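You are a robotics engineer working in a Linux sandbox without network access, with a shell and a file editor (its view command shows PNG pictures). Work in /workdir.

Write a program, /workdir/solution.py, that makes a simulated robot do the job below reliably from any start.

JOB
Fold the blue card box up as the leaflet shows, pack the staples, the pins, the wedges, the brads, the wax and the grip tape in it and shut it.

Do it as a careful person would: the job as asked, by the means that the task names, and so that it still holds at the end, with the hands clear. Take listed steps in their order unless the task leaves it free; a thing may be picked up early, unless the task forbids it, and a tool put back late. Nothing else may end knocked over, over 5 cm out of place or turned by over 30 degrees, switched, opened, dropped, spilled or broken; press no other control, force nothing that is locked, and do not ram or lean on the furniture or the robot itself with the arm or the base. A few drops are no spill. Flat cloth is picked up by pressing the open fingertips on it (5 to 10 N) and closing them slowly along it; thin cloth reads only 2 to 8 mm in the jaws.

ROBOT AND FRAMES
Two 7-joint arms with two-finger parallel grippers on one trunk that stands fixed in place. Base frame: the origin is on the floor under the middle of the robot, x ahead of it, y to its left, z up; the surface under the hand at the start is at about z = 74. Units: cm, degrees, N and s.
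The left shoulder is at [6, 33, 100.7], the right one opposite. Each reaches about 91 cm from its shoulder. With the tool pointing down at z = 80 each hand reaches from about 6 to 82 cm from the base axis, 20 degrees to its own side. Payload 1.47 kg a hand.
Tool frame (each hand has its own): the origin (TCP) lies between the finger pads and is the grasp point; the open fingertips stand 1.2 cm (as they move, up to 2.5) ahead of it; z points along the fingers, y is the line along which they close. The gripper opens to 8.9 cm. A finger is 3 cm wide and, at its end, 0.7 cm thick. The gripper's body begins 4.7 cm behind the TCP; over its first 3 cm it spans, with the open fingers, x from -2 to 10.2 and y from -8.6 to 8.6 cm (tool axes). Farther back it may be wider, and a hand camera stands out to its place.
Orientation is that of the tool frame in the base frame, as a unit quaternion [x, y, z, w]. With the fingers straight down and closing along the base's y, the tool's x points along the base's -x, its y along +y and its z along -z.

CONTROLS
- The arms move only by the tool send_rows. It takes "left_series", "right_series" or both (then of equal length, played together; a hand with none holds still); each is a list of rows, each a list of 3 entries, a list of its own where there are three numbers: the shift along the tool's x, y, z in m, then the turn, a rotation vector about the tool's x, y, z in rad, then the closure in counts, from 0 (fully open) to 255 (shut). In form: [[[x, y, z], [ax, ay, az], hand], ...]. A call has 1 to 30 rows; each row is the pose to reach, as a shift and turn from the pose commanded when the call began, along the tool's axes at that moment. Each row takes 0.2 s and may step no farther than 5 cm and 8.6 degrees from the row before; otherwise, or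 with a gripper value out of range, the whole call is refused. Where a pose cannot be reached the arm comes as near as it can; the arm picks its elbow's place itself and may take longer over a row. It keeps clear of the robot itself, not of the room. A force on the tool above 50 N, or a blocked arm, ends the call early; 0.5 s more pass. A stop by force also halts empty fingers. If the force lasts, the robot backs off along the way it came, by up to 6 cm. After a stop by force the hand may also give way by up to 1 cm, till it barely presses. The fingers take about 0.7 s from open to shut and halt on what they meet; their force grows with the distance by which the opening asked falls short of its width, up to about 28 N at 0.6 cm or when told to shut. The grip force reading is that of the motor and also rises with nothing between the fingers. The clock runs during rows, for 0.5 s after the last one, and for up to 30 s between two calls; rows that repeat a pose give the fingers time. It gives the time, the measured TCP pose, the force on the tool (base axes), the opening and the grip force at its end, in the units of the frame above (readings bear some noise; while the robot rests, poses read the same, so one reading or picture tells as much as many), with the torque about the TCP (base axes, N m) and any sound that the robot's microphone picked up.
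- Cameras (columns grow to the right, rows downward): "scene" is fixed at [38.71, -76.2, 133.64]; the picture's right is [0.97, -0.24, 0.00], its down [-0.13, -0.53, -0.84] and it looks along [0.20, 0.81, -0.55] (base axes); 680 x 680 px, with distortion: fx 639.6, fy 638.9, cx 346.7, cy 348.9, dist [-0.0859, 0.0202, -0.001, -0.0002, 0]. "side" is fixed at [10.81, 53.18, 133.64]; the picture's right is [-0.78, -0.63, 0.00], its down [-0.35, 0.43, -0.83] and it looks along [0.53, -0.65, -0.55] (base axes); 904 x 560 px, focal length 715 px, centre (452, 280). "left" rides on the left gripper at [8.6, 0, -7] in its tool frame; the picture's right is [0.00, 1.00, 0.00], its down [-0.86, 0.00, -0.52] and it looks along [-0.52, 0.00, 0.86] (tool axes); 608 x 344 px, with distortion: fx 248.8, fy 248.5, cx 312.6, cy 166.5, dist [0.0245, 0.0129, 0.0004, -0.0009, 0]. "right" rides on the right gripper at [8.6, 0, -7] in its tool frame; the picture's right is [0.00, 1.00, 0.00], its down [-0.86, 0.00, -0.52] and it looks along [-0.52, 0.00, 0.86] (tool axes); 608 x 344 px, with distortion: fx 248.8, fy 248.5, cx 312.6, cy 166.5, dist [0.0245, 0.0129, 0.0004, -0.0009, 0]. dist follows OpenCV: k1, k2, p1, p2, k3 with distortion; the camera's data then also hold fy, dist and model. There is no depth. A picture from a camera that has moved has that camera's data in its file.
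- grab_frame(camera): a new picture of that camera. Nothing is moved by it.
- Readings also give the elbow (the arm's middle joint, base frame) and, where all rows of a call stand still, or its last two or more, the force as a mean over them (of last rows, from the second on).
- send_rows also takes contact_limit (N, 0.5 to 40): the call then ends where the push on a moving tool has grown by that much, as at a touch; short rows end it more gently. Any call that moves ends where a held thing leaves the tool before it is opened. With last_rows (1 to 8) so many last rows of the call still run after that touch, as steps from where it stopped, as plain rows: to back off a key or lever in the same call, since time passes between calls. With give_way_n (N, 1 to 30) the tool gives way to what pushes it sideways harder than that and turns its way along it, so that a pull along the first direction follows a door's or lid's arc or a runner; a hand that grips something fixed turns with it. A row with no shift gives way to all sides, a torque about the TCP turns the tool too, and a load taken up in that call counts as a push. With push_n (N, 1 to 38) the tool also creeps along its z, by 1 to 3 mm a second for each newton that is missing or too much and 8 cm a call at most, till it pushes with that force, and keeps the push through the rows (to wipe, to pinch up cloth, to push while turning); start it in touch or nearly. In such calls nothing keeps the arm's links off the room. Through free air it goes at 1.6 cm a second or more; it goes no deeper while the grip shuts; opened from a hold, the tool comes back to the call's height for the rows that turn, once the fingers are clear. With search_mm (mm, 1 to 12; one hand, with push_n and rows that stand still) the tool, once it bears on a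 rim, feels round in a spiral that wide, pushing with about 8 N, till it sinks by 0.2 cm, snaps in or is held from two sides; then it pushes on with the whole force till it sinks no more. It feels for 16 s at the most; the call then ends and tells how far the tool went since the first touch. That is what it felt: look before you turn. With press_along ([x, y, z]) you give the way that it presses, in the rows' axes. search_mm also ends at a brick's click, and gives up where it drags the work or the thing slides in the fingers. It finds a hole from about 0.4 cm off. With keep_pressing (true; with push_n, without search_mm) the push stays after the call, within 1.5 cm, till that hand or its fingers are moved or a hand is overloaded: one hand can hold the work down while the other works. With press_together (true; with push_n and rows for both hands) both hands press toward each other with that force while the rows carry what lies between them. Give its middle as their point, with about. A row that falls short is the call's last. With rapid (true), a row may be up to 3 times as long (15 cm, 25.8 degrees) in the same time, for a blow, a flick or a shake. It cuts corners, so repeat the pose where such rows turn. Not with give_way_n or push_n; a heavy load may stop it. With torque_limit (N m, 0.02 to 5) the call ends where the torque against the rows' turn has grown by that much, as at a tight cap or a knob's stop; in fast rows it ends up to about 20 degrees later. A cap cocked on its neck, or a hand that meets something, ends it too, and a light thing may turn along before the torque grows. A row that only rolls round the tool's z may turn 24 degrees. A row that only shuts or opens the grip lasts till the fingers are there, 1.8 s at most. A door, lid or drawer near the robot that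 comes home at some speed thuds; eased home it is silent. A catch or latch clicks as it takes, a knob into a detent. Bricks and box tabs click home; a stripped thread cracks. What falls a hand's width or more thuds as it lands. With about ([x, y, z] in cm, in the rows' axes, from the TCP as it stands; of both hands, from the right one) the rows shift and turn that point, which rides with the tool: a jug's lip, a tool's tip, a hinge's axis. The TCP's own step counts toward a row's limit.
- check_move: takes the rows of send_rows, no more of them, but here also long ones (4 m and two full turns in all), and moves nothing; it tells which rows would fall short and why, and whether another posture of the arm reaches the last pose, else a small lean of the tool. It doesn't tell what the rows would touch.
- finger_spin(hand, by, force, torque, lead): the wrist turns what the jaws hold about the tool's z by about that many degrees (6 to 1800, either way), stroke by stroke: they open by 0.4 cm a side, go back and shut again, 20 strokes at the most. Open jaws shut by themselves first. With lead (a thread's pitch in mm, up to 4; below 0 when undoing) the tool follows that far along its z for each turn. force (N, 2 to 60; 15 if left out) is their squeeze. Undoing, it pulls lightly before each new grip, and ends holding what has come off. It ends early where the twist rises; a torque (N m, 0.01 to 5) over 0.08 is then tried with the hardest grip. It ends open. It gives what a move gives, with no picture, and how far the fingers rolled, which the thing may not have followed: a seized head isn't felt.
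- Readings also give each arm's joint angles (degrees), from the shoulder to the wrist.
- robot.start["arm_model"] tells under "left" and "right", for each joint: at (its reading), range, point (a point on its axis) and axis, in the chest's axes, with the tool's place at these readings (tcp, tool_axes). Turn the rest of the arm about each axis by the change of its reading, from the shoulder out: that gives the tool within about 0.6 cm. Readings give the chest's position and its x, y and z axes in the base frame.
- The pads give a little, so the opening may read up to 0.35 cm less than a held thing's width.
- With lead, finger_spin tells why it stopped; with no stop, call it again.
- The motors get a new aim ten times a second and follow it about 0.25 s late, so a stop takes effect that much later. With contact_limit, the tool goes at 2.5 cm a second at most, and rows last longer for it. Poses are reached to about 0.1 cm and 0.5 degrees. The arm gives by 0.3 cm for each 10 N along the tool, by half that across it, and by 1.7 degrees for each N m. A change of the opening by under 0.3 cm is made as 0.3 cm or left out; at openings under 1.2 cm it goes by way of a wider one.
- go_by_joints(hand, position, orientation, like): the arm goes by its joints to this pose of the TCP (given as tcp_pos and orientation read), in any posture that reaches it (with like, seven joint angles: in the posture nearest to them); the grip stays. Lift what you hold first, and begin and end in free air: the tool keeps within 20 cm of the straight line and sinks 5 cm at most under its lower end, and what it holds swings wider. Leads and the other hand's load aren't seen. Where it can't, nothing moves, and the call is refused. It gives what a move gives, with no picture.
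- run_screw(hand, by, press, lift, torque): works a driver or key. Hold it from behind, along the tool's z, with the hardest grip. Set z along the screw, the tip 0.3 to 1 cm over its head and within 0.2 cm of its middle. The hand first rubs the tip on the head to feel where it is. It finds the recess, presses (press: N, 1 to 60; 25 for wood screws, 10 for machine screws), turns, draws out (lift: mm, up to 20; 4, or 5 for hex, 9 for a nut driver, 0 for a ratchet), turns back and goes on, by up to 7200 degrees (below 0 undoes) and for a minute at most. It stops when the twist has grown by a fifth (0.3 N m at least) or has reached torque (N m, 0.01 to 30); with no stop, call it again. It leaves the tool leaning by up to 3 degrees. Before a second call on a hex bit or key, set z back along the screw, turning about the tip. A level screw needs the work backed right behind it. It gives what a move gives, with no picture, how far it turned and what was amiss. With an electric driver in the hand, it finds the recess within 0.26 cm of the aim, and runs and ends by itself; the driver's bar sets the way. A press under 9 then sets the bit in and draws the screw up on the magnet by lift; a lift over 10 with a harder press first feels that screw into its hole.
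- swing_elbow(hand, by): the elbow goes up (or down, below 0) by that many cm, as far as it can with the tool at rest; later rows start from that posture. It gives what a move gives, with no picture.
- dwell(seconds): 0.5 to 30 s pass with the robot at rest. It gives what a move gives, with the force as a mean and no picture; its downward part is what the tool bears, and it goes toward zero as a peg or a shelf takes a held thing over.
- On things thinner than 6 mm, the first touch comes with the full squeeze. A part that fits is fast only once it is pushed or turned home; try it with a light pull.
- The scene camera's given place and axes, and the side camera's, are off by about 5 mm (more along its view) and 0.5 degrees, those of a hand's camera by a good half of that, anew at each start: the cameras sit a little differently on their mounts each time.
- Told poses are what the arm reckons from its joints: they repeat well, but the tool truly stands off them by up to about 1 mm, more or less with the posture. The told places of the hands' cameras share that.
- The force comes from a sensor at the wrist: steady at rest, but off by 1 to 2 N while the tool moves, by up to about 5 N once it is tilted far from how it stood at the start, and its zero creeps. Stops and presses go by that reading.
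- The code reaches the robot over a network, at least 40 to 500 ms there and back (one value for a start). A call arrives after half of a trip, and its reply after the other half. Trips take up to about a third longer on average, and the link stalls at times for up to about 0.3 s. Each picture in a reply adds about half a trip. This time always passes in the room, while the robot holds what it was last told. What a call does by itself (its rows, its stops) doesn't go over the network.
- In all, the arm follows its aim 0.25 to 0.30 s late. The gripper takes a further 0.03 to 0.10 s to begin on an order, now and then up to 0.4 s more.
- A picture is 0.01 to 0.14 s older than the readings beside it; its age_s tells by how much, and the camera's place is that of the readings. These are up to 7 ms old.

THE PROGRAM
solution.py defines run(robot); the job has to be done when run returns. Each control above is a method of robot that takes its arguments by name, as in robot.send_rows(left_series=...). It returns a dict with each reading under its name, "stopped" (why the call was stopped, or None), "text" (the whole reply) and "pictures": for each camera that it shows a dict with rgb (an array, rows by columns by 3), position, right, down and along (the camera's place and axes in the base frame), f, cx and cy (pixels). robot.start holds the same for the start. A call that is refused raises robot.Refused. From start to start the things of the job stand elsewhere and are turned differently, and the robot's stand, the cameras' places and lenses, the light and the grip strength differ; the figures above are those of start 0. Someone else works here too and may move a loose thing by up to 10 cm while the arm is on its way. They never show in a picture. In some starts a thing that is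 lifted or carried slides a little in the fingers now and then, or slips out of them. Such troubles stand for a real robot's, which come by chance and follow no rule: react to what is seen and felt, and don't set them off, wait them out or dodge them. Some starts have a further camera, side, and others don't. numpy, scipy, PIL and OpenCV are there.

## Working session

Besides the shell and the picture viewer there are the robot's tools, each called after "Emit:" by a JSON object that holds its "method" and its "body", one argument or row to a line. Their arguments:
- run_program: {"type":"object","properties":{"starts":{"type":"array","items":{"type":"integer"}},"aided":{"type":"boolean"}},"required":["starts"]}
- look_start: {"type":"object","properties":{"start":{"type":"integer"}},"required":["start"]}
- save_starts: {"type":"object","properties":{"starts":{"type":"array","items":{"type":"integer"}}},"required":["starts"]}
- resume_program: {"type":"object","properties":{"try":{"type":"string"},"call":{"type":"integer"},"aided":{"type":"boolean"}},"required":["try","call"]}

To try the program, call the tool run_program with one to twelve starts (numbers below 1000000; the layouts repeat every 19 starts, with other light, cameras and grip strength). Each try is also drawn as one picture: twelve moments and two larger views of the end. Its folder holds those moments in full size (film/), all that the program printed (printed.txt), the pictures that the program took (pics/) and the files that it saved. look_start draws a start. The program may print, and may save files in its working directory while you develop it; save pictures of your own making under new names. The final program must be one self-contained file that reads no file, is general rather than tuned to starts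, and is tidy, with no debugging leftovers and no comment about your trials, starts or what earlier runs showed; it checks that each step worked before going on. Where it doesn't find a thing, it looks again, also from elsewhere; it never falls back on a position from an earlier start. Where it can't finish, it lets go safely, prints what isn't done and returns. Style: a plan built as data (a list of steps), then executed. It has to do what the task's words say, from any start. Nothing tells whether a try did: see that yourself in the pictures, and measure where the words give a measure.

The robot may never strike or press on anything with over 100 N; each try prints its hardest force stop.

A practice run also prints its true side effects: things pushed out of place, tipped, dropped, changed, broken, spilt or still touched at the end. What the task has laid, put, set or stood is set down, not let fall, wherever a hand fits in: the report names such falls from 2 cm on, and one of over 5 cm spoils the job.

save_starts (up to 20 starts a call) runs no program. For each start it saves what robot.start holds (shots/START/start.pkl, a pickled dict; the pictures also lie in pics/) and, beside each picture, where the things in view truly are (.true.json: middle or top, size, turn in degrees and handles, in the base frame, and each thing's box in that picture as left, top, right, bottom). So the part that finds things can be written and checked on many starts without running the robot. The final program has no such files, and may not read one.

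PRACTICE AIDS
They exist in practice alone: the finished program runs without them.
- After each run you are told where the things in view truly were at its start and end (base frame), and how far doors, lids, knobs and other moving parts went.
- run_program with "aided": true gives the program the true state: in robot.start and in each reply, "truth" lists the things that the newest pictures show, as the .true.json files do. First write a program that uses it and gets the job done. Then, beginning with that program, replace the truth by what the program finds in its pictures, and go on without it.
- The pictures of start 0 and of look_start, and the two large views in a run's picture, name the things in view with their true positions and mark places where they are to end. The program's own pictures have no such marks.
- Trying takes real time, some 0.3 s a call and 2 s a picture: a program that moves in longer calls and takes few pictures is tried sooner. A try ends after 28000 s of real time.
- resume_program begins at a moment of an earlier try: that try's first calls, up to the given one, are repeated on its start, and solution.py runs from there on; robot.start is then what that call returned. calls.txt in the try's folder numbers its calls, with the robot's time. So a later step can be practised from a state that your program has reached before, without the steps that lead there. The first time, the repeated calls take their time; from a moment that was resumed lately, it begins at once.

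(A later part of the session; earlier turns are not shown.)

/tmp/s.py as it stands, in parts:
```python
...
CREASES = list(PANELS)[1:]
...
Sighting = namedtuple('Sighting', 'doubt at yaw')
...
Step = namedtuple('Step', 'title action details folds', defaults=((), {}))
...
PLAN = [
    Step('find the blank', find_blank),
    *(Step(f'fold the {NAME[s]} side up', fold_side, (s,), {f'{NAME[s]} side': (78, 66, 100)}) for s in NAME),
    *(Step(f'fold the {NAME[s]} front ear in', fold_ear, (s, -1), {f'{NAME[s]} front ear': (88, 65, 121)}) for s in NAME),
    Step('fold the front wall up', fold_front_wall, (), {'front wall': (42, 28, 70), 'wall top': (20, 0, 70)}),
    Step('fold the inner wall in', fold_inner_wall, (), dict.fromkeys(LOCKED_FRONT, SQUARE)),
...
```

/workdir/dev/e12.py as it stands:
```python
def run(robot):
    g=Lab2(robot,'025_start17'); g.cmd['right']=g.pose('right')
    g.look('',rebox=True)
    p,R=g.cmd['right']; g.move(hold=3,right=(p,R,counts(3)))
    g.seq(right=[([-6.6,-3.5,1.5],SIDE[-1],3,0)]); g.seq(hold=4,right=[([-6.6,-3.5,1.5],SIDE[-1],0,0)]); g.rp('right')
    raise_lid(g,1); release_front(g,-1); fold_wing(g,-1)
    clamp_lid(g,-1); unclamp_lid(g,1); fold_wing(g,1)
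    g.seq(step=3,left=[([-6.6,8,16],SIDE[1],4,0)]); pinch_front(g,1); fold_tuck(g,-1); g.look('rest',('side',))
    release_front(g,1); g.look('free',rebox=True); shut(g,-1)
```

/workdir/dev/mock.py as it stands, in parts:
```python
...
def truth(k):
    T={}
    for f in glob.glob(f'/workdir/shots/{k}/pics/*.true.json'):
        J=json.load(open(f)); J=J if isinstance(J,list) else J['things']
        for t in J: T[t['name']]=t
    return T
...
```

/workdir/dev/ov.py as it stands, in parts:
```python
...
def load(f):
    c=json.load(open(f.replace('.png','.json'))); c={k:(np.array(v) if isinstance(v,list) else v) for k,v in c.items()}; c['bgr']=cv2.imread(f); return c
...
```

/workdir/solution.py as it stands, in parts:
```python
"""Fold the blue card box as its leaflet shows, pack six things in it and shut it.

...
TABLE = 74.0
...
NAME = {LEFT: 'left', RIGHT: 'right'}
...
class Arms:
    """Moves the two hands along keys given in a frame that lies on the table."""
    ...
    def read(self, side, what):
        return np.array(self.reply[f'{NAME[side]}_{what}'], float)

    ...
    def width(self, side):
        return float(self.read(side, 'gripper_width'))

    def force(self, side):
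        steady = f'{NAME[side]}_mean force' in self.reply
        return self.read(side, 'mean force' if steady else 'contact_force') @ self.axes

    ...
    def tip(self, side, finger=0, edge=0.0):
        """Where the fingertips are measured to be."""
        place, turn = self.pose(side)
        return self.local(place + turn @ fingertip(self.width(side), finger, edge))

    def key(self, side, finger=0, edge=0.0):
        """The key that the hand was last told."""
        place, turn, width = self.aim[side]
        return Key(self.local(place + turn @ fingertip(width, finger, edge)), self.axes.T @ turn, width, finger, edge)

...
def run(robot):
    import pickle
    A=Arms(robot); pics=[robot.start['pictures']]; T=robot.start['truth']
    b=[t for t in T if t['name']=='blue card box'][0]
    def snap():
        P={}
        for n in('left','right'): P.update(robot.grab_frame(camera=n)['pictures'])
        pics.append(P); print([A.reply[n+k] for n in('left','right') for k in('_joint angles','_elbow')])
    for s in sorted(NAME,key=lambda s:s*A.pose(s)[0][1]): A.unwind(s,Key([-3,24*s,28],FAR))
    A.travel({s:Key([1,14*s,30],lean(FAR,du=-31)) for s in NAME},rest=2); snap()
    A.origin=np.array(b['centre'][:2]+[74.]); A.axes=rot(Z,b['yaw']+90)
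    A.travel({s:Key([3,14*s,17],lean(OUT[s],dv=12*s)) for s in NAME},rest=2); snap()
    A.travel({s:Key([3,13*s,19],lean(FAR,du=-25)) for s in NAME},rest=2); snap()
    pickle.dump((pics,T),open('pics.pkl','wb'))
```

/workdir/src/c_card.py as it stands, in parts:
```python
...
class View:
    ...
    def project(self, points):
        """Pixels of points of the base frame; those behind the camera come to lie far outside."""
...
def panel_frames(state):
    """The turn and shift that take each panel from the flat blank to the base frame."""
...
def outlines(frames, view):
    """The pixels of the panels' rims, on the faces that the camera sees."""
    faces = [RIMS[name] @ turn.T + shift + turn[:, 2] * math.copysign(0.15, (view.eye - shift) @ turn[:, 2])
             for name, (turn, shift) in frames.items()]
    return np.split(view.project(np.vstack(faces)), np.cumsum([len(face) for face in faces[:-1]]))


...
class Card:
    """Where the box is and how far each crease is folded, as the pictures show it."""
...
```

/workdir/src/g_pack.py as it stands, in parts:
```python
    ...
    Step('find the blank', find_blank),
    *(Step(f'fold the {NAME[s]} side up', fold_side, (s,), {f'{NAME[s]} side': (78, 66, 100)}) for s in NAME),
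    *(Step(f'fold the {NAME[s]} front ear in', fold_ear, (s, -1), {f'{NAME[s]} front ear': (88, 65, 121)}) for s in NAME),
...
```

```bash
cd /workdir; cat > dev/wrap.py <<'EOF'


# ============================ DEV WRAPPER (not in the final program)
import pickle, glob, time as _time, os, sys, traceback
CFG = dict(verbose=0, pics=1, stop=99, resume=None)
exec(open('/workdir/dev/cfg.py').read())
np.set_printoptions(precision=2, suppress=True, linewidth=200)
class Proxy:
    def __init__(s, robot):
        s.r, s.start, s.Refused, s.n, s.t, s.truth, s.heard = robot, robot.start, robot.Refused, 0, 0, {}, []
        s.note(robot.start)
    def note(s, rep):
        s.t = rep.get('time', s.t)
        for t in rep.get('truth', []) or []: s.truth[t['name'].replace('blue card box ', '').replace('lid wing','wing').replace('lid front flap','tuck').replace('lid flap','tuck')] = (s.n, t)
        if rep.get('heard'): print(f'   heard[{s.n}]', rep['heard'])
        if rep.get('stopped') and CFG['verbose']: print(f'   stop[{s.n}]', rep['stopped'][:150])
    def __getattr__(s, name):
        def call(**k):
            s.n += 1
            rep = getattr(s.r, name)(**k); s.note(rep); return rep
        return call
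NV = [0]
def overlay(card, v):
    im = np.ascontiguousarray(v.rgb[:, :, ::-1].astype(np.uint8)); fr = panel_frames(card.state)
    for o in outlines(fr, v): cv2.polylines(im, [np.round(np.clip(o,-3000,3000) * 8).astype(np.int32)], True, (0, 255, 255), 1, cv2.LINE_AA, 3)
    if v.camera == 'scene':
        c = v.project(np.array([card.state['x'] + 3, card.state['y'], TABLE + 6]))
        x, y = int(np.clip(c[0] - 152, 0, 680 - 304)), int(np.clip(c[1] - 100, 0, 680 - 172))
        im = cv2.resize(im[y:y + 172, x:x + 304], (608, 344))
    return im
def keep(job, views, tag):
    if not CFG['pics']: return
    NV[0] += 1
    pickle.dump((dict(job.card.state), dict(job.card.mounts), [(v.camera, {**v.picture, 'rgb': cv2.imencode('.png', np.asarray(v.picture['rgb'], np.uint8))[1]}) for v in views],
                 {k: t for k, (n, t) in job.robot.truth.items() if n > job.robot.n - 3}, tag), open(f'p{NV[0]:03d}.pkl', 'wb'))
    ims = [overlay(job.card, v) for v in views]
    while len(ims) < 3: ims.insert(0, 0 * ims[0])
    im = np.hstack(ims); cv2.putText(im, f'{NV[0]} {tag}', (5, 20), 0, 0.7, (0, 0, 255), 2)
    cv2.imwrite(f'v{NV[0]:03d}.jpg', im)
SH = lambda n: ''.join(w[0] for w in n.split()) if ' ' in n else n
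def report(job):
    st, T, n = job.card.state, job.robot.truth, job.robot.n
    out = ''
    b = T.get('blue card box')
    if b and b[0] > n - 4:
        b = b[1]; out += f" err({st['x']-b['centre'][0]:.1f},{st['y']-b['centre'][1]:.1f},{(st['yaw']-b['yaw']-90+180)%360-180:.0f})"
    else: out += f" at({st['x']:.1f},{st['y']:.1f},{st['yaw']:.0f})"
    for c in CREASES:
        t = T.get(c); t = t[1]['now'] if t and t[0] > n - 4 else None
        if (st[c] > 3 and st[c] != 90) or (t is not None and abs(t - st[c]) > 4): out += f" {SH(c)}={st[c]:.0f}" + (f"/{t:.0f}" if t is not None else '')
    return out
_views, _fit, _look, _glance, _move, _pinch, _grip = Job.views, Card.fit, Job.look, Job.glance, Arms.move, Job.pinch, Arms.grip
LAST = {}
def views(job, sides=NAME): LAST['v'] = _views(job, sides); return LAST['v']
def fit(card, *a, **k): LAST['q'] = _fit(card, *a, **k); LAST['s'] = dict(card.state); return LAST['q']
def look(job, *a, **k):
    try: return _look(job, *a, **k)
    finally:
        keep(job, LAST['v'], 'look ' + LAST['step']); print(f"  [{job.robot.n} t={job.robot.t:.0f} v{NV[0]}] {LAST['step']}: q={LAST['q']:.2f}" + report(job))
def glance(job, *a, **k):
    bad = True
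    try: r = _glance(job, *a, **k); bad = False; return r
    finally:
        if bad or CFG['verbose']:
            keep(job, LAST['v'], 'glance ' + LAST['step'])
            print(f"   glance v{NV[0]} q={LAST['q']:.2f} d=", np.array([LAST['s'][n] - job.card.state[n] for n in ('x', 'y', 'yaw')]))
def move(arms, goals, *a, **k):
    r = _move(arms, goals, *a, **k)
    if CFG['verbose'] > 1:
        fr = sys._getframe(1)
        while fr.f_code.co_name in ('travel', 'shift', 'grip', 'move', 'bear'): fr = fr.f_back
        print(f'    #{arms.robot.n} {fr.f_code.co_name}:{fr.f_lineno}', *(f"{NAME[s][0]} {arms.tip(s)} d{arms.tip(s)-arms.key(s).at} F{arms.force(s).round(0)} w{arms.width(s):.2f}" for s in goals))
    return r
Job.views, Card.fit, Job.look, Job.glance, Arms.move = views, fit, look, glance, move
_perform = perform
def perform(job, step):
    i = PLAN.index(step); LAST['step'] = step.title.replace('fold the ', '')
    if i >= CFG['stop']: raise SystemExit
    if i and LAST.get('saved') != i:
        LAST['saved'] = i
        d = {k: v for k, v in job.__dict__.items() if k not in ('robot', 'arms', 'card')}
        a = {k: v for k, v in job.arms.__dict__.items() if k != 'robot'}; a['reply'] = {k: v for k, v in a['reply'].items() if k != 'pictures'}
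        d['things'] = {n: [tuple(s) for s in v] for n, v in d['things'].items()}
        pickle.dump((i, d, a, job.card.__dict__), open(f'st{job.robot.n}.pkl', 'wb'))
    _perform(job, step)
_run, _Job = run, Job
def run(robot):
    global Job, PLAN
    p = Proxy(robot); t0 = _time.time()
    if CFG['resume'] and robot.start.get('time', 1) > 0:
        name, call = CFG['resume']
        i, d, a, c = pickle.load(open(glob.glob(f'/workdir/runs/{name}*/st{call}.pkl')[0], 'rb'))
        p.start = pickle.load(open('/workdir/shots/0/start.pkl', 'rb')); p.n = call
        job = _Job(p); d['things'] = {n: [Sighting(*s) for s in v] for n, v in d['things'].items()}
        job.__dict__.update(d); job.arms.__dict__.update(a); job.card.__dict__.update(c)
        Job = lambda r: job
        full = list(PLAN); PLAN[:i] = [Step(f'skip{k}', lambda job: None) for k in range(i)]
        inner = globals()['perform']
        globals()['perform'] = lambda job, step: None if step.title.startswith('skip') else inner(job, step)
    try: _run(p)
    except SystemExit: pass
    except Exception: traceback.print_exc(file=sys.stdout)
    print(f'calls {p.n} sim {p.t:.0f} real {_time.time()-t0:.0f}')
EOF
cat > dev/b <<'EOF'
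#!/bin/bash
# usage: dev/b "verbose=1, stop=5"   (dev build)   |   dev/b final
cd /workdir
if [ "$1" = final ]; then cat src/[a-z]_*.py > solution.py; else echo "CFG.update($1)" > dev/cfg.py; cat src/[a-z]_*.py dev/wrap.py > solution.py; fi
python3 -m py_compile solution.py
EOF
chmod +x dev/b
cat > dev/sh.py <<'EOF'
import sys,glob,cv2,numpy as np
d=sorted(glob.glob('/workdir/runs/*'))[-1] if sys.argv[1]=='-' else glob.glob(f'/workdir/runs/{sys.argv[1]}*')[0]
fs=[d+'/v%03d.jpg'%int(a) for a in sys.argv[2:]] or sorted(glob.glob(d+'/v*.jpg'))[-3:]
im=np.vstack([cv2.imread(f) for f in fs]); 
if len(fs)>3: im=cv2.resize(im,None,fx=.7,fy=.7,interpolation=cv2.INTER_AREA)
cv2.imwrite('/tmp/m.png',im)
EOF
dev/b "verbose=1"
```

```text
(no output)
```

Emit:
{"method": "run_program", "body": {
  "starts": [17],
  "aided": true
}}

```text
start 17: the program ran to its end; ended at 324 s after 161 calls; force stops 0; side effects: none; picture: runs/034_start17/film.png
truly, at the start (base frame, cm): blue card box middle [43.6, 0.2, 74.1], turned -88.0 degrees; staples middle [39.2, 21.8, 74.9], turned -104.0 degrees; blue card box inside top [43.8, 0.2, 74.3], turned -88.0 degrees; pins middle [71.4, -16.6, 74.9], turned -67.0 degrees; wedges middle [31.6, 24.2, 74.9], turned -45.0 degrees; brads middle [56.2, -18.8, 74.9], turned 31.0 degrees; wax middle [47.7, -22.3, 74.9], turned -1.0 degrees; grip tape middle [46.8, 25.9, 74.9], turned -151.0 degrees; blue card box left back ear middle [52.5, 11.5, 74.1], turned to 0.0 degrees (shut 90.0, open 0.0); blue card box left lid wing middle [61.7, 10.8, 74.1], turned to 0.0 degrees (shut 90.0, open 0.0); blue card box right side middle [44.0, -10.9, 74.1], turned to 0.0 degrees (shut 90.0, open 0.0); blue card box left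 side middle [43.3, 11.3, 74.1], turned to 0.0 degrees (shut 90.0, open 0.0); blue card box right front ear middle [34.5, -11.2, 74.1], turned to -0.0 degrees (shut 90.0, open 0.0); blue card box right back ear middle [53.2, -10.6, 74.1], turned to 0.0 degrees (shut 90.0, open 0.0); blue card box lid middle [61.7, 0.8, 74.1], turned to -0.0 degrees (shut 90.0, open 0.0); blue card box back wall middle [52.9, 0.5, 74.1], turned to -0.0 degrees (shut 90.0, open 0.0)
truly, at the end (base frame, cm): blue card box middle [44.5, 0.2, 74.1], turned -88.0 degrees; staples middle [39.2, 21.8, 74.9], turned -104.0 degrees; blue card box inside top [44.6, 0.2, 74.3], turned -88.0 degrees; pins middle [71.4, -16.6, 74.9], turned -67.0 degrees; wedges middle [31.6, 24.2, 74.9], turned -45.0 degrees; brads middle [56.2, -18.8, 74.9], turned 31.0 degrees; wax middle [47.7, -22.3, 74.9], turned -1.0 degrees; grip tape middle [46.8, 25.9, 74.9], turned -151.0 degrees; blue card box inner wall middle [32.9, -0.2, 80.2], turned to 3.5 degrees (shut 90.0, open 0.0); blue card box wall top middle [33.9, -0.1, 77.7], turned to 22.9 degrees (shut 90.0, open 0.0); blue card box front wall middle [35.8, -0.1, 75.8], turned to 42.7 degrees (shut 90.0, open 0.0); blue card box left front ear middle [37.4, 6.4, 77.2], turned to 84.9 degrees (shut 90.0, open 0.0); blue card box right front ear middle [37.8, -6.4, 77.1], turned to 84.6 degrees (shut 90.0, open 0.0); blue card box left side middle [44.1, 9.4, 76.5], turned to 76.5 degrees (shut 90.0, open 0.0); blue card box right side middle [44.8, -9.0, 76.5], turned to 77.2 degrees (shut 90.0, open 0.0); blue card box left back ear middle [53.4, 9.7, 76.5], turned to 0.1 degrees (shut 90.0, open 0.0)
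truly, parts that move: blue card box left back ear turns from 90 (shut) to 0 (open) degrees: 0 at the start, 0 to 0.1 on the way, 0.1 at the end; blue card box left lid wing turns from 90 (shut) to 0 (open) degrees: 0 at the start, 0 to 0.1 on the way, 0.1 at the end; blue card box right side turns from 90 (shut) to 0 (open) degrees: 0 at the start, 0 to 132.4 on the way, 77.2 at the end; blue card box left side turns from 90 (shut) to 0 (open) degrees: 0 at the start, 0 to 130.9 on the way, 76.5 at the end; blue card box right front ear turns from 90 (shut) to 0 (open) degrees: -0 at the start, -0 to 153.8 on the way, 84.6 at the end; blue card box right back ear turns from 90 (shut) to 0 (open) degrees: 0 at the start, 0 to 0.2 on the way, 0.2 at the end; blue card box lid turns from 90 (shut) to 0 (open) degrees: -0 at the start, -0.2 to -0 on the way, -0.2 at the end; blue card box back wall turns from 90 (shut) to 0 (open) degrees: -0 at the start, -0 to 1.9 on the way, 0.1 at the end
  [18 t=22 v1] find the blank: q=0.97 err(0.0,0.1,-0)
   glance v2 q=0.81 d= [ 0.01 -0.05  0.13]
  [44 t=87 v3] left side up: q=0.92 err(0.1,0.1,-0) ls=75/78
   glance v4 q=0.82 d= [ 0.01  0.08 -0.  ]
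  [71 t=154 v5] right side up: q=0.95 err(0.0,0.1,-0) ls=73/73 rs=75/79
   glance v6 q=0.74 d= [-0.02 -0.    0.13]
   stop[86] stopped in row 3 (right hand): the held thing left the tool; the commanded pose is now the measured one
  [92 t=194 v7] left front ear in: q=0.94 err(-0.0,0.2,-1) ls=77/78 lfe=86/85 rs=76/79
   glance v8 q=0.57 d= [ 0.03  0.05 -0.13]
   stop[107] stopped in row 3 (left hand): the held thing left the tool; the commanded pose is now the measured one
  [113 t=235 v9] right front ear in: q=0.94 err(0.0,0.2,-0) ls=76/78 lfe=86/85 rs=77/79 rfe=86/85
   glance v10 q=0.68 d= [-0.01  0.02  0.01]
   stop[134] stopped in row 3 (right hand): the held thing left the tool; the commanded pose is now the measured one
   stop[137] stopped in row 3 (left hand): the held thing left the tool; the commanded pose is now the measured one
  [143 t=295 v11] front wall up: q=0.93 err(-0.0,0.1,-0) fw=43 wt=26 ls=75/76 lfe=86/85 rs=76/77 rfe=86/85
Trouble in "fold the inner wall in": right hand out of reach, approached as far as the arm can
  [151 t=307 v12] inner wall in: q=0.93 err(-0.0,0.1,-0) fw=43 wt=26 ls=75/76 lfe=86/85 rs=77/77 rfe=85/85
Trouble in "fold the inner wall in": right hand out of reach, approached as far as the arm can
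Trouble in standing back: right hand out of reach, approached as far as the arm can
Trouble in "fold the inner wall in": right hand out of reach, approached as far as the arm can
Trouble in standing back: right hand out of reach, approached as far as the arm can
Trouble in "fold the inner wall in": right hand out of reach, approached as far as the arm can
Trouble in standing back: right hand out of reach, approached as far as the arm can
Not done: fold the inner wall in; fold the left back ear in; fold the right back ear in; fold the back wall up; fold one wing in; fold the other wing in; fold the tuck in; pack the staples; pack the pins; pack the wedges; pack the brads; pack the wax; pack the grip tape; shut the lid
calls 161 sim 324 real 400
```

```bash
cd /workdir; sed -n 140,162p runs/034_start17/calls.txt; ls runs/034_start17; python3 dev/sh.py 034 9 11 12; cat dev/kin.py | head -80
```

```text
140 294.8 s send_rows
141 294.9 s grab_frame
142 295.2 s grab_frame
143 295.5 s grab_frame
144 298.3 s send_rows
145 299.8 s send_rows
146 301.7 s send_rows
147 303.8 s send_rows
148 307.0 s send_rows
149 307.2 s grab_frame
150 307.4 s grab_frame
151 307.7 s grab_frame
152 310.6 s send_rows
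153 312.1 s send_rows
154 314.0 s send_rows
155 315.1 s send_rows
156 316.6 s send_rows
157 318.4 s send_rows
158 319.6 s send_rows
159 321.0 s send_rows
160 322.9 s send_rows
161 324.0 s send_rows
calls.txt
film
film.png
p001.pkl
p002.pkl
p003.pkl
p004.pkl
p005.pkl
p006.pkl
p007.pkl
p008.pkl
p009.pkl
p010.pkl
p011.pkl
p012.pkl
pics
printed.txt
solution.py
st113.pkl
st143.pkl
st18.pkl
st44.pkl
st71.pkl
st92.pkl
v001.jpg
v002.jpg
v003.jpg
v004.jpg
v005.jpg
v006.jpg
v007.jpg
v008.jpg
v009.jpg
v010.jpg
v011.jpg
v012.jpg
class Arm:
    """Kinematics of one arm in the base frame."""
    def __init__(s, start, hand):
        m = start['arm_model'][hand]
        chest, axes = np.array(start['chest position']), np.array(start['chest axes']).T
        s.at = np.radians(m['at']); s.range = np.radians(m['range'])
        s.point = chest + np.array(m['point']) @ axes.T
        s.axis = np.array([unit(axes @ a) for a in m['axis']])
        s.tcp = chest + axes @ m['tcp']
        s.tool = Rot.from_matrix(axes @ np.array(m['tool_axes']).T).as_matrix()
        s.K = np.array([np.cross(np.eye(3), a) for a in s.axis])
        s.K2 = s.K @ s.K
    def fk(s, q):
        d = q - s.at
        T = np.eye(3) + np.sin(d)[:, None, None] * s.K + (1 - np.cos(d))[:, None, None] * s.K2
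        R, t = np.eye(3), np.zeros(3)
        pts, axs = np.empty((7, 3)), np.empty((7, 3))
        for i in range(7):
            pts[i] = R @ s.point[i] + t; axs[i] = R @ s.axis[i]
            R = R @ T[i]; t = pts[i] - R @ s.point[i]
        return R @ s.tcp + t, R @ s.tool, pts, axs
    def ik(s, p, R, q, iters=40, margin=0.03):
        q = q.copy()
        for _ in range(iters):
            pc, Rc, pts, axs = s.fk(q)
            e = np.r_[p - pc, 30 * Rot.from_matrix(R @ Rc.T).as_rotvec()]
            err = np.linalg.norm(e)
            if err < 0.02: break
            J = np.vstack([np.cross(axs, pc - pts).T, 30 * axs.T])
            free = np.ones(7)
            for _ in range(2):
                Jf = J * free
                dq = Jf.T @ np.linalg.solve(Jf @ Jf.T + 2.0 * np.eye(6), e)
                hit = ((q + dq < s.range[:, 0] + margin) | (q + dq > s.range[:, 1] - margin)) & (free > 0)
                if not hit.any(): break
                free[hit] = 0
            q = np.clip(q + dq * min(1, 0.3 / (np.abs(dq).max() + 1e-9)), s.range[:, 0] + margin, s.range[:, 1] - margin)
        return q, err
```

View /tmp/m.png

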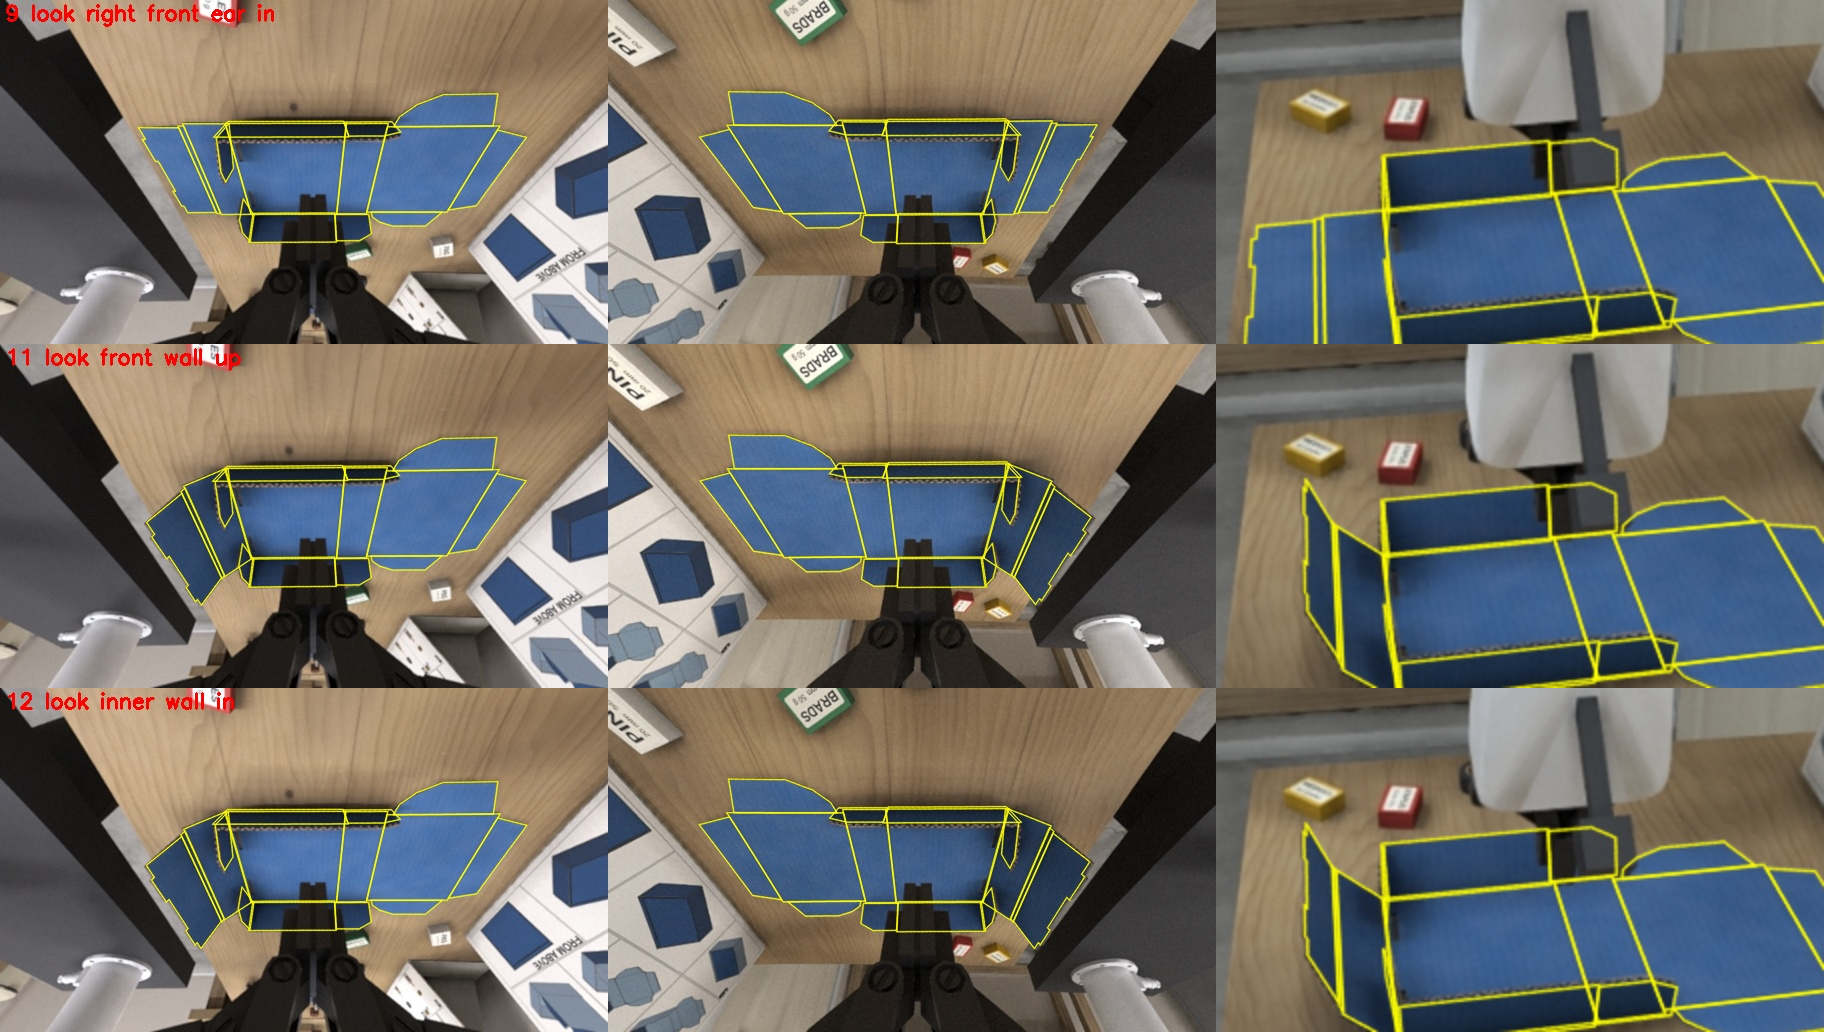

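```bash
cd /workdir; python3 - <<'EOF'
s=open('dev/wrap.py').read()
s=s.replace("""        if rep.get('stopped') and CFG['verbose']: print(f'   stop[{s.n}]', rep['stopped'][:150])
""","""        if rep.get('stopped') and CFG['verbose'] and 'left the tool' not in rep['stopped']: print(f'   stop[{s.n}]', rep['stopped'][:150])
        for k in rep:
            if 'out of reach' in k: print(f'   reach[{s.n}]', k, rep[k], rep['left_joint angles'], rep['right_joint angles'])
""")
open('dev/wrap.py','w').write(s)
EOF
dev/b "verbose=2, resume=('034',143), stop=7"
```

```text
(no output)
```

Emit:
{"method": "resume_program", "body": {
  "try": "034_start17",
  "call": 143,
  "aided": true
}}

```text
start 17: the program ran to its end; ended at 324 s after 18 calls; force stops 0; side effects: none; picture: runs/035_start17/film.png
truly, at the start (base frame, cm): blue card box middle [43.6, 0.2, 74.1], turned -88.0 degrees; staples middle [39.2, 21.8, 74.9], turned -104.0 degrees; blue card box inside top [43.8, 0.2, 74.3], turned -88.0 degrees; pins middle [71.4, -16.6, 74.9], turned -67.0 degrees; wedges middle [31.6, 24.2, 74.9], turned -45.0 degrees; brads middle [56.2, -18.8, 74.9], turned 31.0 degrees; wax middle [47.7, -22.3, 74.9], turned -1.0 degrees; grip tape middle [46.8, 25.9, 74.9], turned -151.0 degrees; blue card box left back ear middle [52.5, 11.5, 74.1], turned to 0.0 degrees (shut 90.0, open 0.0); blue card box left lid wing middle [61.7, 10.8, 74.1], turned to 0.0 degrees (shut 90.0, open 0.0); blue card box right side middle [44.0, -10.9, 74.1], turned to 0.0 degrees (shut 90.0, open 0.0); blue card box left side middle [43.3, 11.3, 74.1], turned to 0.0 degrees (shut 90.0, open 0.0); blue card box right front ear middle [34.5, -11.2, 74.1], turned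 to -0.0 degrees (shut 90.0, open 0.0); blue card box right back ear middle [53.2, -10.6, 74.1], turned to 0.0 degrees (shut 90.0, open 0.0); blue card box lid middle [61.7, 0.8, 74.1], turned to -0.0 degrees (shut 90.0, open 0.0); blue card box back wall middle [52.9, 0.5, 74.1], turned to -0.0 degrees (shut 90.0, open 0.0)
truly, at the end (base frame, cm): blue card box middle [44.5, 0.2, 74.1], turned -88.0 degrees; staples middle [39.2, 21.8, 74.9], turned -104.0 degrees; blue card box inside top [44.6, 0.2, 74.3], turned -88.0 degrees; pins middle [71.4, -16.6, 74.9], turned -67.0 degrees; wedges middle [31.6, 24.2, 74.9], turned -45.0 degrees; brads middle [56.2, -18.8, 74.9], turned 31.0 degrees; wax middle [47.7, -22.3, 74.9], turned -1.0 degrees; grip tape middle [46.8, 25.9, 74.9], turned -151.0 degrees; blue card box inner wall middle [32.9, -0.2, 80.2], turned to 3.5 degrees (shut 90.0, open 0.0); blue card box wall top middle [33.9, -0.1, 77.7], turned to 22.9 degrees (shut 90.0, open 0.0); blue card box front wall middle [35.8, -0.1, 75.8], turned to 42.7 degrees (shut 90.0, open 0.0); blue card box left front ear middle [37.4, 6.4, 77.2], turned to 84.9 degrees (shut 90.0, open 0.0); blue card box right front ear middle [37.8, -6.4, 77.1], turned to 84.6 degrees (shut 90.0, open 0.0); blue card box left side middle [44.1, 9.4, 76.5], turned to 76.5 degrees (shut 90.0, open 0.0); blue card box right side middle [44.8, -9.0, 76.5], turned to 77.2 degrees (shut 90.0, open 0.0); blue card box left back ear middle [53.4, 9.7, 76.5], turned to 0.1 degrees (shut 90.0, open 0.0)
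truly, parts that move: blue card box left back ear turns from 90 (shut) to 0 (open) degrees: 0 at the start, 0 to 0.1 on the way, 0.1 at the end; blue card box left lid wing turns from 90 (shut) to 0 (open) degrees: 0 at the start, 0 to 0.1 on the way, 0.1 at the end; blue card box right side turns from 90 (shut) to 0 (open) degrees: 0 at the start, 0 to 132.4 on the way, 77.2 at the end; blue card box left side turns from 90 (shut) to 0 (open) degrees: 0 at the start, 0 to 130.9 on the way, 76.5 at the end; blue card box right front ear turns from 90 (shut) to 0 (open) degrees: -0 at the start, -0 to 153.8 on the way, 84.6 at the end; blue card box right back ear turns from 90 (shut) to 0 (open) degrees: 0 at the start, 0 to 0.2 on the way, 0.2 at the end; blue card box lid turns from 90 (shut) to 0 (open) degrees: -0 at the start, -0.2 to -0 on the way, -0.2 at the end; blue card box back wall turns from 90 (shut) to 0 (open) degrees: -0 at the start, -0 to 1.9 on the way, 0.1 at the end
.9, -92.7, 151.5, 84.2, 75.1, 113.6]
Trouble in "fold the inner wall in": right hand out of reach, approached as far as the arm can
    #153 let_go:632 l [ 4.22  5.75 14.39] d[-0.01 -0.   -0.03] F[-0.  0.  0.] w3.96
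    #154 let_go:636 l [ 5.34  6.33 21.31] d[-0.05 -0.03  0.01] F[-0.  1.  0.] w3.96
   reach[155] right hand out of reach, approached as far as the arm can row 2 (row 2: joint 1, 2 at its end (1 is at the shoulder); short by 1.4 cm and 0.0 degrees) [-4.1, 14.5, 34.6, 99.6, 1.2, 73.9, 66.0] [175.8, 117.2, -95.3, 151.3, 81.5, 76.1, 113.9]
Trouble in standing back: right hand out of reach, approached as far as the arm can
   reach[156] right hand out of reach, approached as far as the arm can row 1 (row 1: joint 1, 2 at its end (1 is at the shoulder); short by 0.8 cm and 1.0 degrees) [-2.6, 17.8, 35.2, 98.4, -1.3, 73.5, 62.0] [175.4, 117.2, -94.2, 150.6, 82.2, 75.7, 114.7]
Trouble in "fold the inner wall in": right hand out of reach, approached as far as the arm can
    #157 let_go:636 l [ 6.52  5.59 26.49] d[-0.04  0.    0.01] F[-0.  1.  0.] w4.44
   reach[158] right hand out of reach, approached as far as the arm can row 2 (row 2: joint 1, 2 at its end (1 is at the shoulder); short by 0.8 cm and 0.0 degrees) [-1.7, 18.3, 34.7, 86.4, -1.3, 85.1, 62.1] [175.5, 117.3, -98.2, 149.9, 78.4, 78.1, 114.9]
Trouble in standing back: right hand out of reach, approached as far as the arm can
   reach[159] right hand out of reach, approached as far as the arm can row 1 (row 1: joint 1, 2 at its end (1 is at the shoulder); short by 1.8 cm and 1.0 degrees) [-0.8, 20.3, 35.2, 88.4, -2.5, 82.3, 57.8] [175.0, 117.4, -96.8, 149.7, 79.6, 77.4, 115.2]
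Trouble in "fold the inner wall in": right hand out of reach, approached as far as the arm can
    #160 let_go:636 l [ 7.65  4.96 30.67] d[ 0.08  0.01 -0.05] F[-0.  1.  0.] w4.76
   reach[161] right hand out of reach, approached as far as the arm can row 2 (row 2: joint 1, 2 at its end (1 is at the shoulder); short by 0.8 cm and 0.0 degrees) [1.7, 23.5, 34.4, 72.6, -3.9, 95.0, 58.5] [175.4, 117.7, -100.5, 149.2, 76.3, 79.8, 115.6]
Trouble in standing back: right hand out of reach, approached as far as the arm can
Not done: fold the inner wall in; fold the left back ear in; fold the right back ear in; fold the back wall up; fold one wing in; fold the other wing in; fold the tuck in; pack the staples; pack the pins; pack the wedges; pack the brads; pack the wax; pack the grip tape; shut the lid
calls 161 sim 324 real 17
```

```bash
cd /workdir; head -12 runs/035_start17/printed.txt; python3 -c "
import pickle,numpy as np
s=pickle.load(open('shots/17/start.pkl','rb')); np.set_printoptions(precision=2,suppress=True)
for h in ('left','right'):
  m=s['arm_model'][h]
  for k in m: print(h,k,np.array(m[k]).round(2).tolist())
"; grep -n "like\|go_by_joints\|swing_elbow" dev/prim.py dev/lib0.py dev/lab.py dev/e12.py | head -20
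```

```text
   reach[144] right hand out of reach, approached as far as the arm can row 8 (row 8: joint 1 at its end (1 is at the shoulder); short by 1.6 cm and 3.0 degrees) [-1.2, 16.3, 32.5, 108.5, -0.2, 62.9, 66.9] [175.4, 84.8, -91.2, 153.6, 68.8, 46.6, 118.1]
Trouble in "fold the inner wall in": right hand out of reach, approached as far as the arm can
    #145 let_go:632 l [ 4.26  5.71 14.49] d[ 0.02  0.03 -0.06] F[0. 0. 0.] w4.00
    #146 let_go:636 l [ 5.39  6.27 21.36] d[ 0.06  0.05 -0.08] F[-0.  0. -0.] w4.00
    #147 let_go:636 r [-19.91  -0.89  19.06] d[0.02 0.04 0.06] F[ 0. -0. -0.] w0.52
    #148 look:562 l [ 2.98 14.05 16.89] d[-0.02  0.05 -0.11] F[-0.  0. -0.] w0.00 r [  3.11 -13.91  16.97] d[ 0.11  0.09 -0.03] F[ 0. -0.  0.] w0.00
  [151 t=307 v1] inner wall in: q=0.92 err(-0.0,0.1,-0) fw=43 wt=26 ls=75/76 lfe=86/85 rs=77/77 rfe=85/85
   reach[152] right hand out of reach, approached as far as the arm can row 8 (row 8: joint 1, 2 at its end (1 is at the shoulder); short by 0.7 cm and 1.0 degrees) [-3.7, 16.9, 34.9, 108.4, -0.3, 63.0, 67.0] [175.5, 117.9, -92.7, 151.5, 84.2, 75.1, 113.6]
Trouble in "fold the inner wall in": right hand out of reach, approached as far as the arm can
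    #153 let_go:632 l [ 4.22  5.75 14.39] d[-0.01 -0.   -0.03] F[-0.  0.  0.] w3.96
    #154 let_go:636 l [ 5.34  6.33 21.31] d[-0.05 -0.03  0.01] F[-0.  1.  0.] w3.96
   reach[155] right hand out of reach, approached as far as the arm can row 2 (row 2: joint 1, 2 at its end (1 is at the shoulder); short by 1.4 cm and 0.0 degrees) [-4.1, 14.5, 34.6, 99.6, 1.2, 73.9, 66.0] [175.8, 117.2, -95.3, 151.3, 81.5, 76.1, 113.9]
left at [126.15, -38.44, -93.53, 99.36, -39.01, 80.45, -140.65]
left range [[-175.0, 175.0], [-116.0, 118.0], [-175.0, 175.0], [-3.0, 181.0], [-175.0, 175.0], [-95.0, 178.0], [-175.0, 175.0]]
left point [[6.0, 33.0, 0.0], [6.0, 33.0, 0.0], [16.75, 47.71, 22.95], [21.13, 44.82, 22.75], [51.14, 26.59, 23.03], [51.14, 26.59, 23.03], [57.03, 21.78, 13.34]]
left axis [[0.0, 0.0, -1.0], [0.81, -0.59, 0.0], [-0.37, -0.5, -0.78], [0.41, 0.67, -0.62], [-0.76, 0.62, 0.17], [0.63, 0.77, 0.0], [-0.0, 0.0, 1.0]]
dev/lib0.py:59:def gbj(g,hand,p,R,like=None):
dev/lib0.py:60:    kw={} if like is None else {'like':list(map(float,like))}
dev/lib0.py:61:    r=g.robot.go_by_joints(hand=hand,position=list(map(float,p)),orientation=Rot.from_matrix(R).as_quat().tolist(),**kw); g.last=r; g.cmd[hand]=(np.array(p,float),R); return r
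dev/lab.py:42:    def jump(s,h,pos,R,like,w=0,side=0):
dev/lab.py:43:        p,R,_=s.P(h,pos,R,w,side); gbj(s,h,p,R,like); s.save()Traceback (most recent call last):
  File "<string>", line 6, in <module>
    for k in m: print(h,k,np.array(m[k]).round(2).tolist())
                          ~~~~~~~~~~~~~~~~~~~~^^^
numpy._core._exceptions._UFuncOutputCastingError: Cannot cast ufunc 'multiply' output from dtype('float64') to dtype('bool') with casting rule 'same_kind'
```

```bash
cd /workdir; grep -n "def " dev/e12.py dev/prim.py | head -60; grep -n "inner\|45" dev/e12.py | head -30; grep -l "joint" runs/*/printed.txt
```

```text
dev/e12.py:1:def run(robot):
dev/prim.py:1:def fold_side(g,s,wait=15):
dev/prim.py:8:    def arc(a,r): a=math.radians(a); return ([0,s*(8.65+r*math.cos(a)),0.05+r*math.sin(a)],T,W,f)
dev/prim.py:10:    def face(a,r=3.5): a=math.radians(a); return ([0,s*(8.65+r*math.cos(a)+0.15*math.sin(a)),0.15+r*math.sin(a)-0.15*math.cos(a)],T2,W,f)
dev/prim.py:16:def fold_ear(g,s,e,deg=152,wait=1):
dev/prim.py:19:    def at(u,v,out,w=w): return ([e*u,s*v,w],T,out-v,f)
dev/prim.py:25:def hold_base(g,o,u,v,R,force=22,W=6):
dev/prim.py:28:def let_go(g,o,dv=0):
dev/prim.py:30:def track(g,o,c0):
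dev/prim.py:32:def fold_front(g,s):
dev/prim.py:38:    def arc(a,r,l=6): a=math.radians(a); return ([-11.75-r*math.cos(a),0,0.05+r*math.sin(a)],L(l),5,F)
dev/prim.py:40:    def at(u,w,l=35,W=5,f=F): return ([u,0,w],L(l),W,f)
dev/prim.py:42:    def face(a,r=3.6): a=math.radians(a); return at(-6.9-r*math.cos(a)-.15*math.sin(a),0.15+r*math.sin(a)-.15*math.cos(a))
dev/prim.py:45:def roll(g,s):
dev/prim.py:47:    def at(u,w,l=35,W=5,f=F): return ([u,0,w],L(l),W,f)
dev/prim.py:58:def pinch_front(g,s,v=3.5,w=1.5):
dev/prim.py:62:def release_front(g,s,v=3.5,w=1.5):
dev/prim.py:65:def cs(a): a=math.radians(a); return math.cos(a),math.sin(a)
dev/prim.py:66:def on_lid(A,a,v,n,T=0):
dev/prim.py:70:def tilt_key(o,T,v=3.5):
dev/prim.py:72:def raise_lid(g,s,a=6.5,b=2.0,T=18):
dev/prim.py:82:def clamp_lid(g,s):
dev/prim.py:86:def unclamp_lid(g,s):
dev/prim.py:89:def fold_wing(g,s,a=7.5,b=3.0,deg=162,wait=1):
dev/prim.py:91:    def arc(p):
dev/prim.py:106:def fold_tuck(g,s,deg=105):
dev/prim.py:108:    def at(A,t,W=0,side=0,d=1.5):
dev/prim.py:116:def lidpt(th,x,y):
dev/prim.py:119:def shut(g,s,v=2.0,aK=10.3):
dev/prim.py:124:    def corner(A): p=on_lid(A,12.75,v,0); return ([p[0]+.15,v,p[2]-(12.75-aK)],S,7.5,B)
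dev/prim.py:127:    def sweep(th,W=7.5): p=lidpt(th,aK,-.15); return ([p[0],v,p[1]],S,W,B)
dev/prim.py:132:    def cage(th,phi,d=2.4,n=.15):
runs/002_start0/printed.txt
runs/003_start17/printed.txt
runs/004_start0/printed.txt
runs/005_start17/printed.txt
runs/016_start17/printed.txt
runs/022_start17/printed.txt
runs/031_start17/printed.txt
runs/035_start17/printed.txt
```

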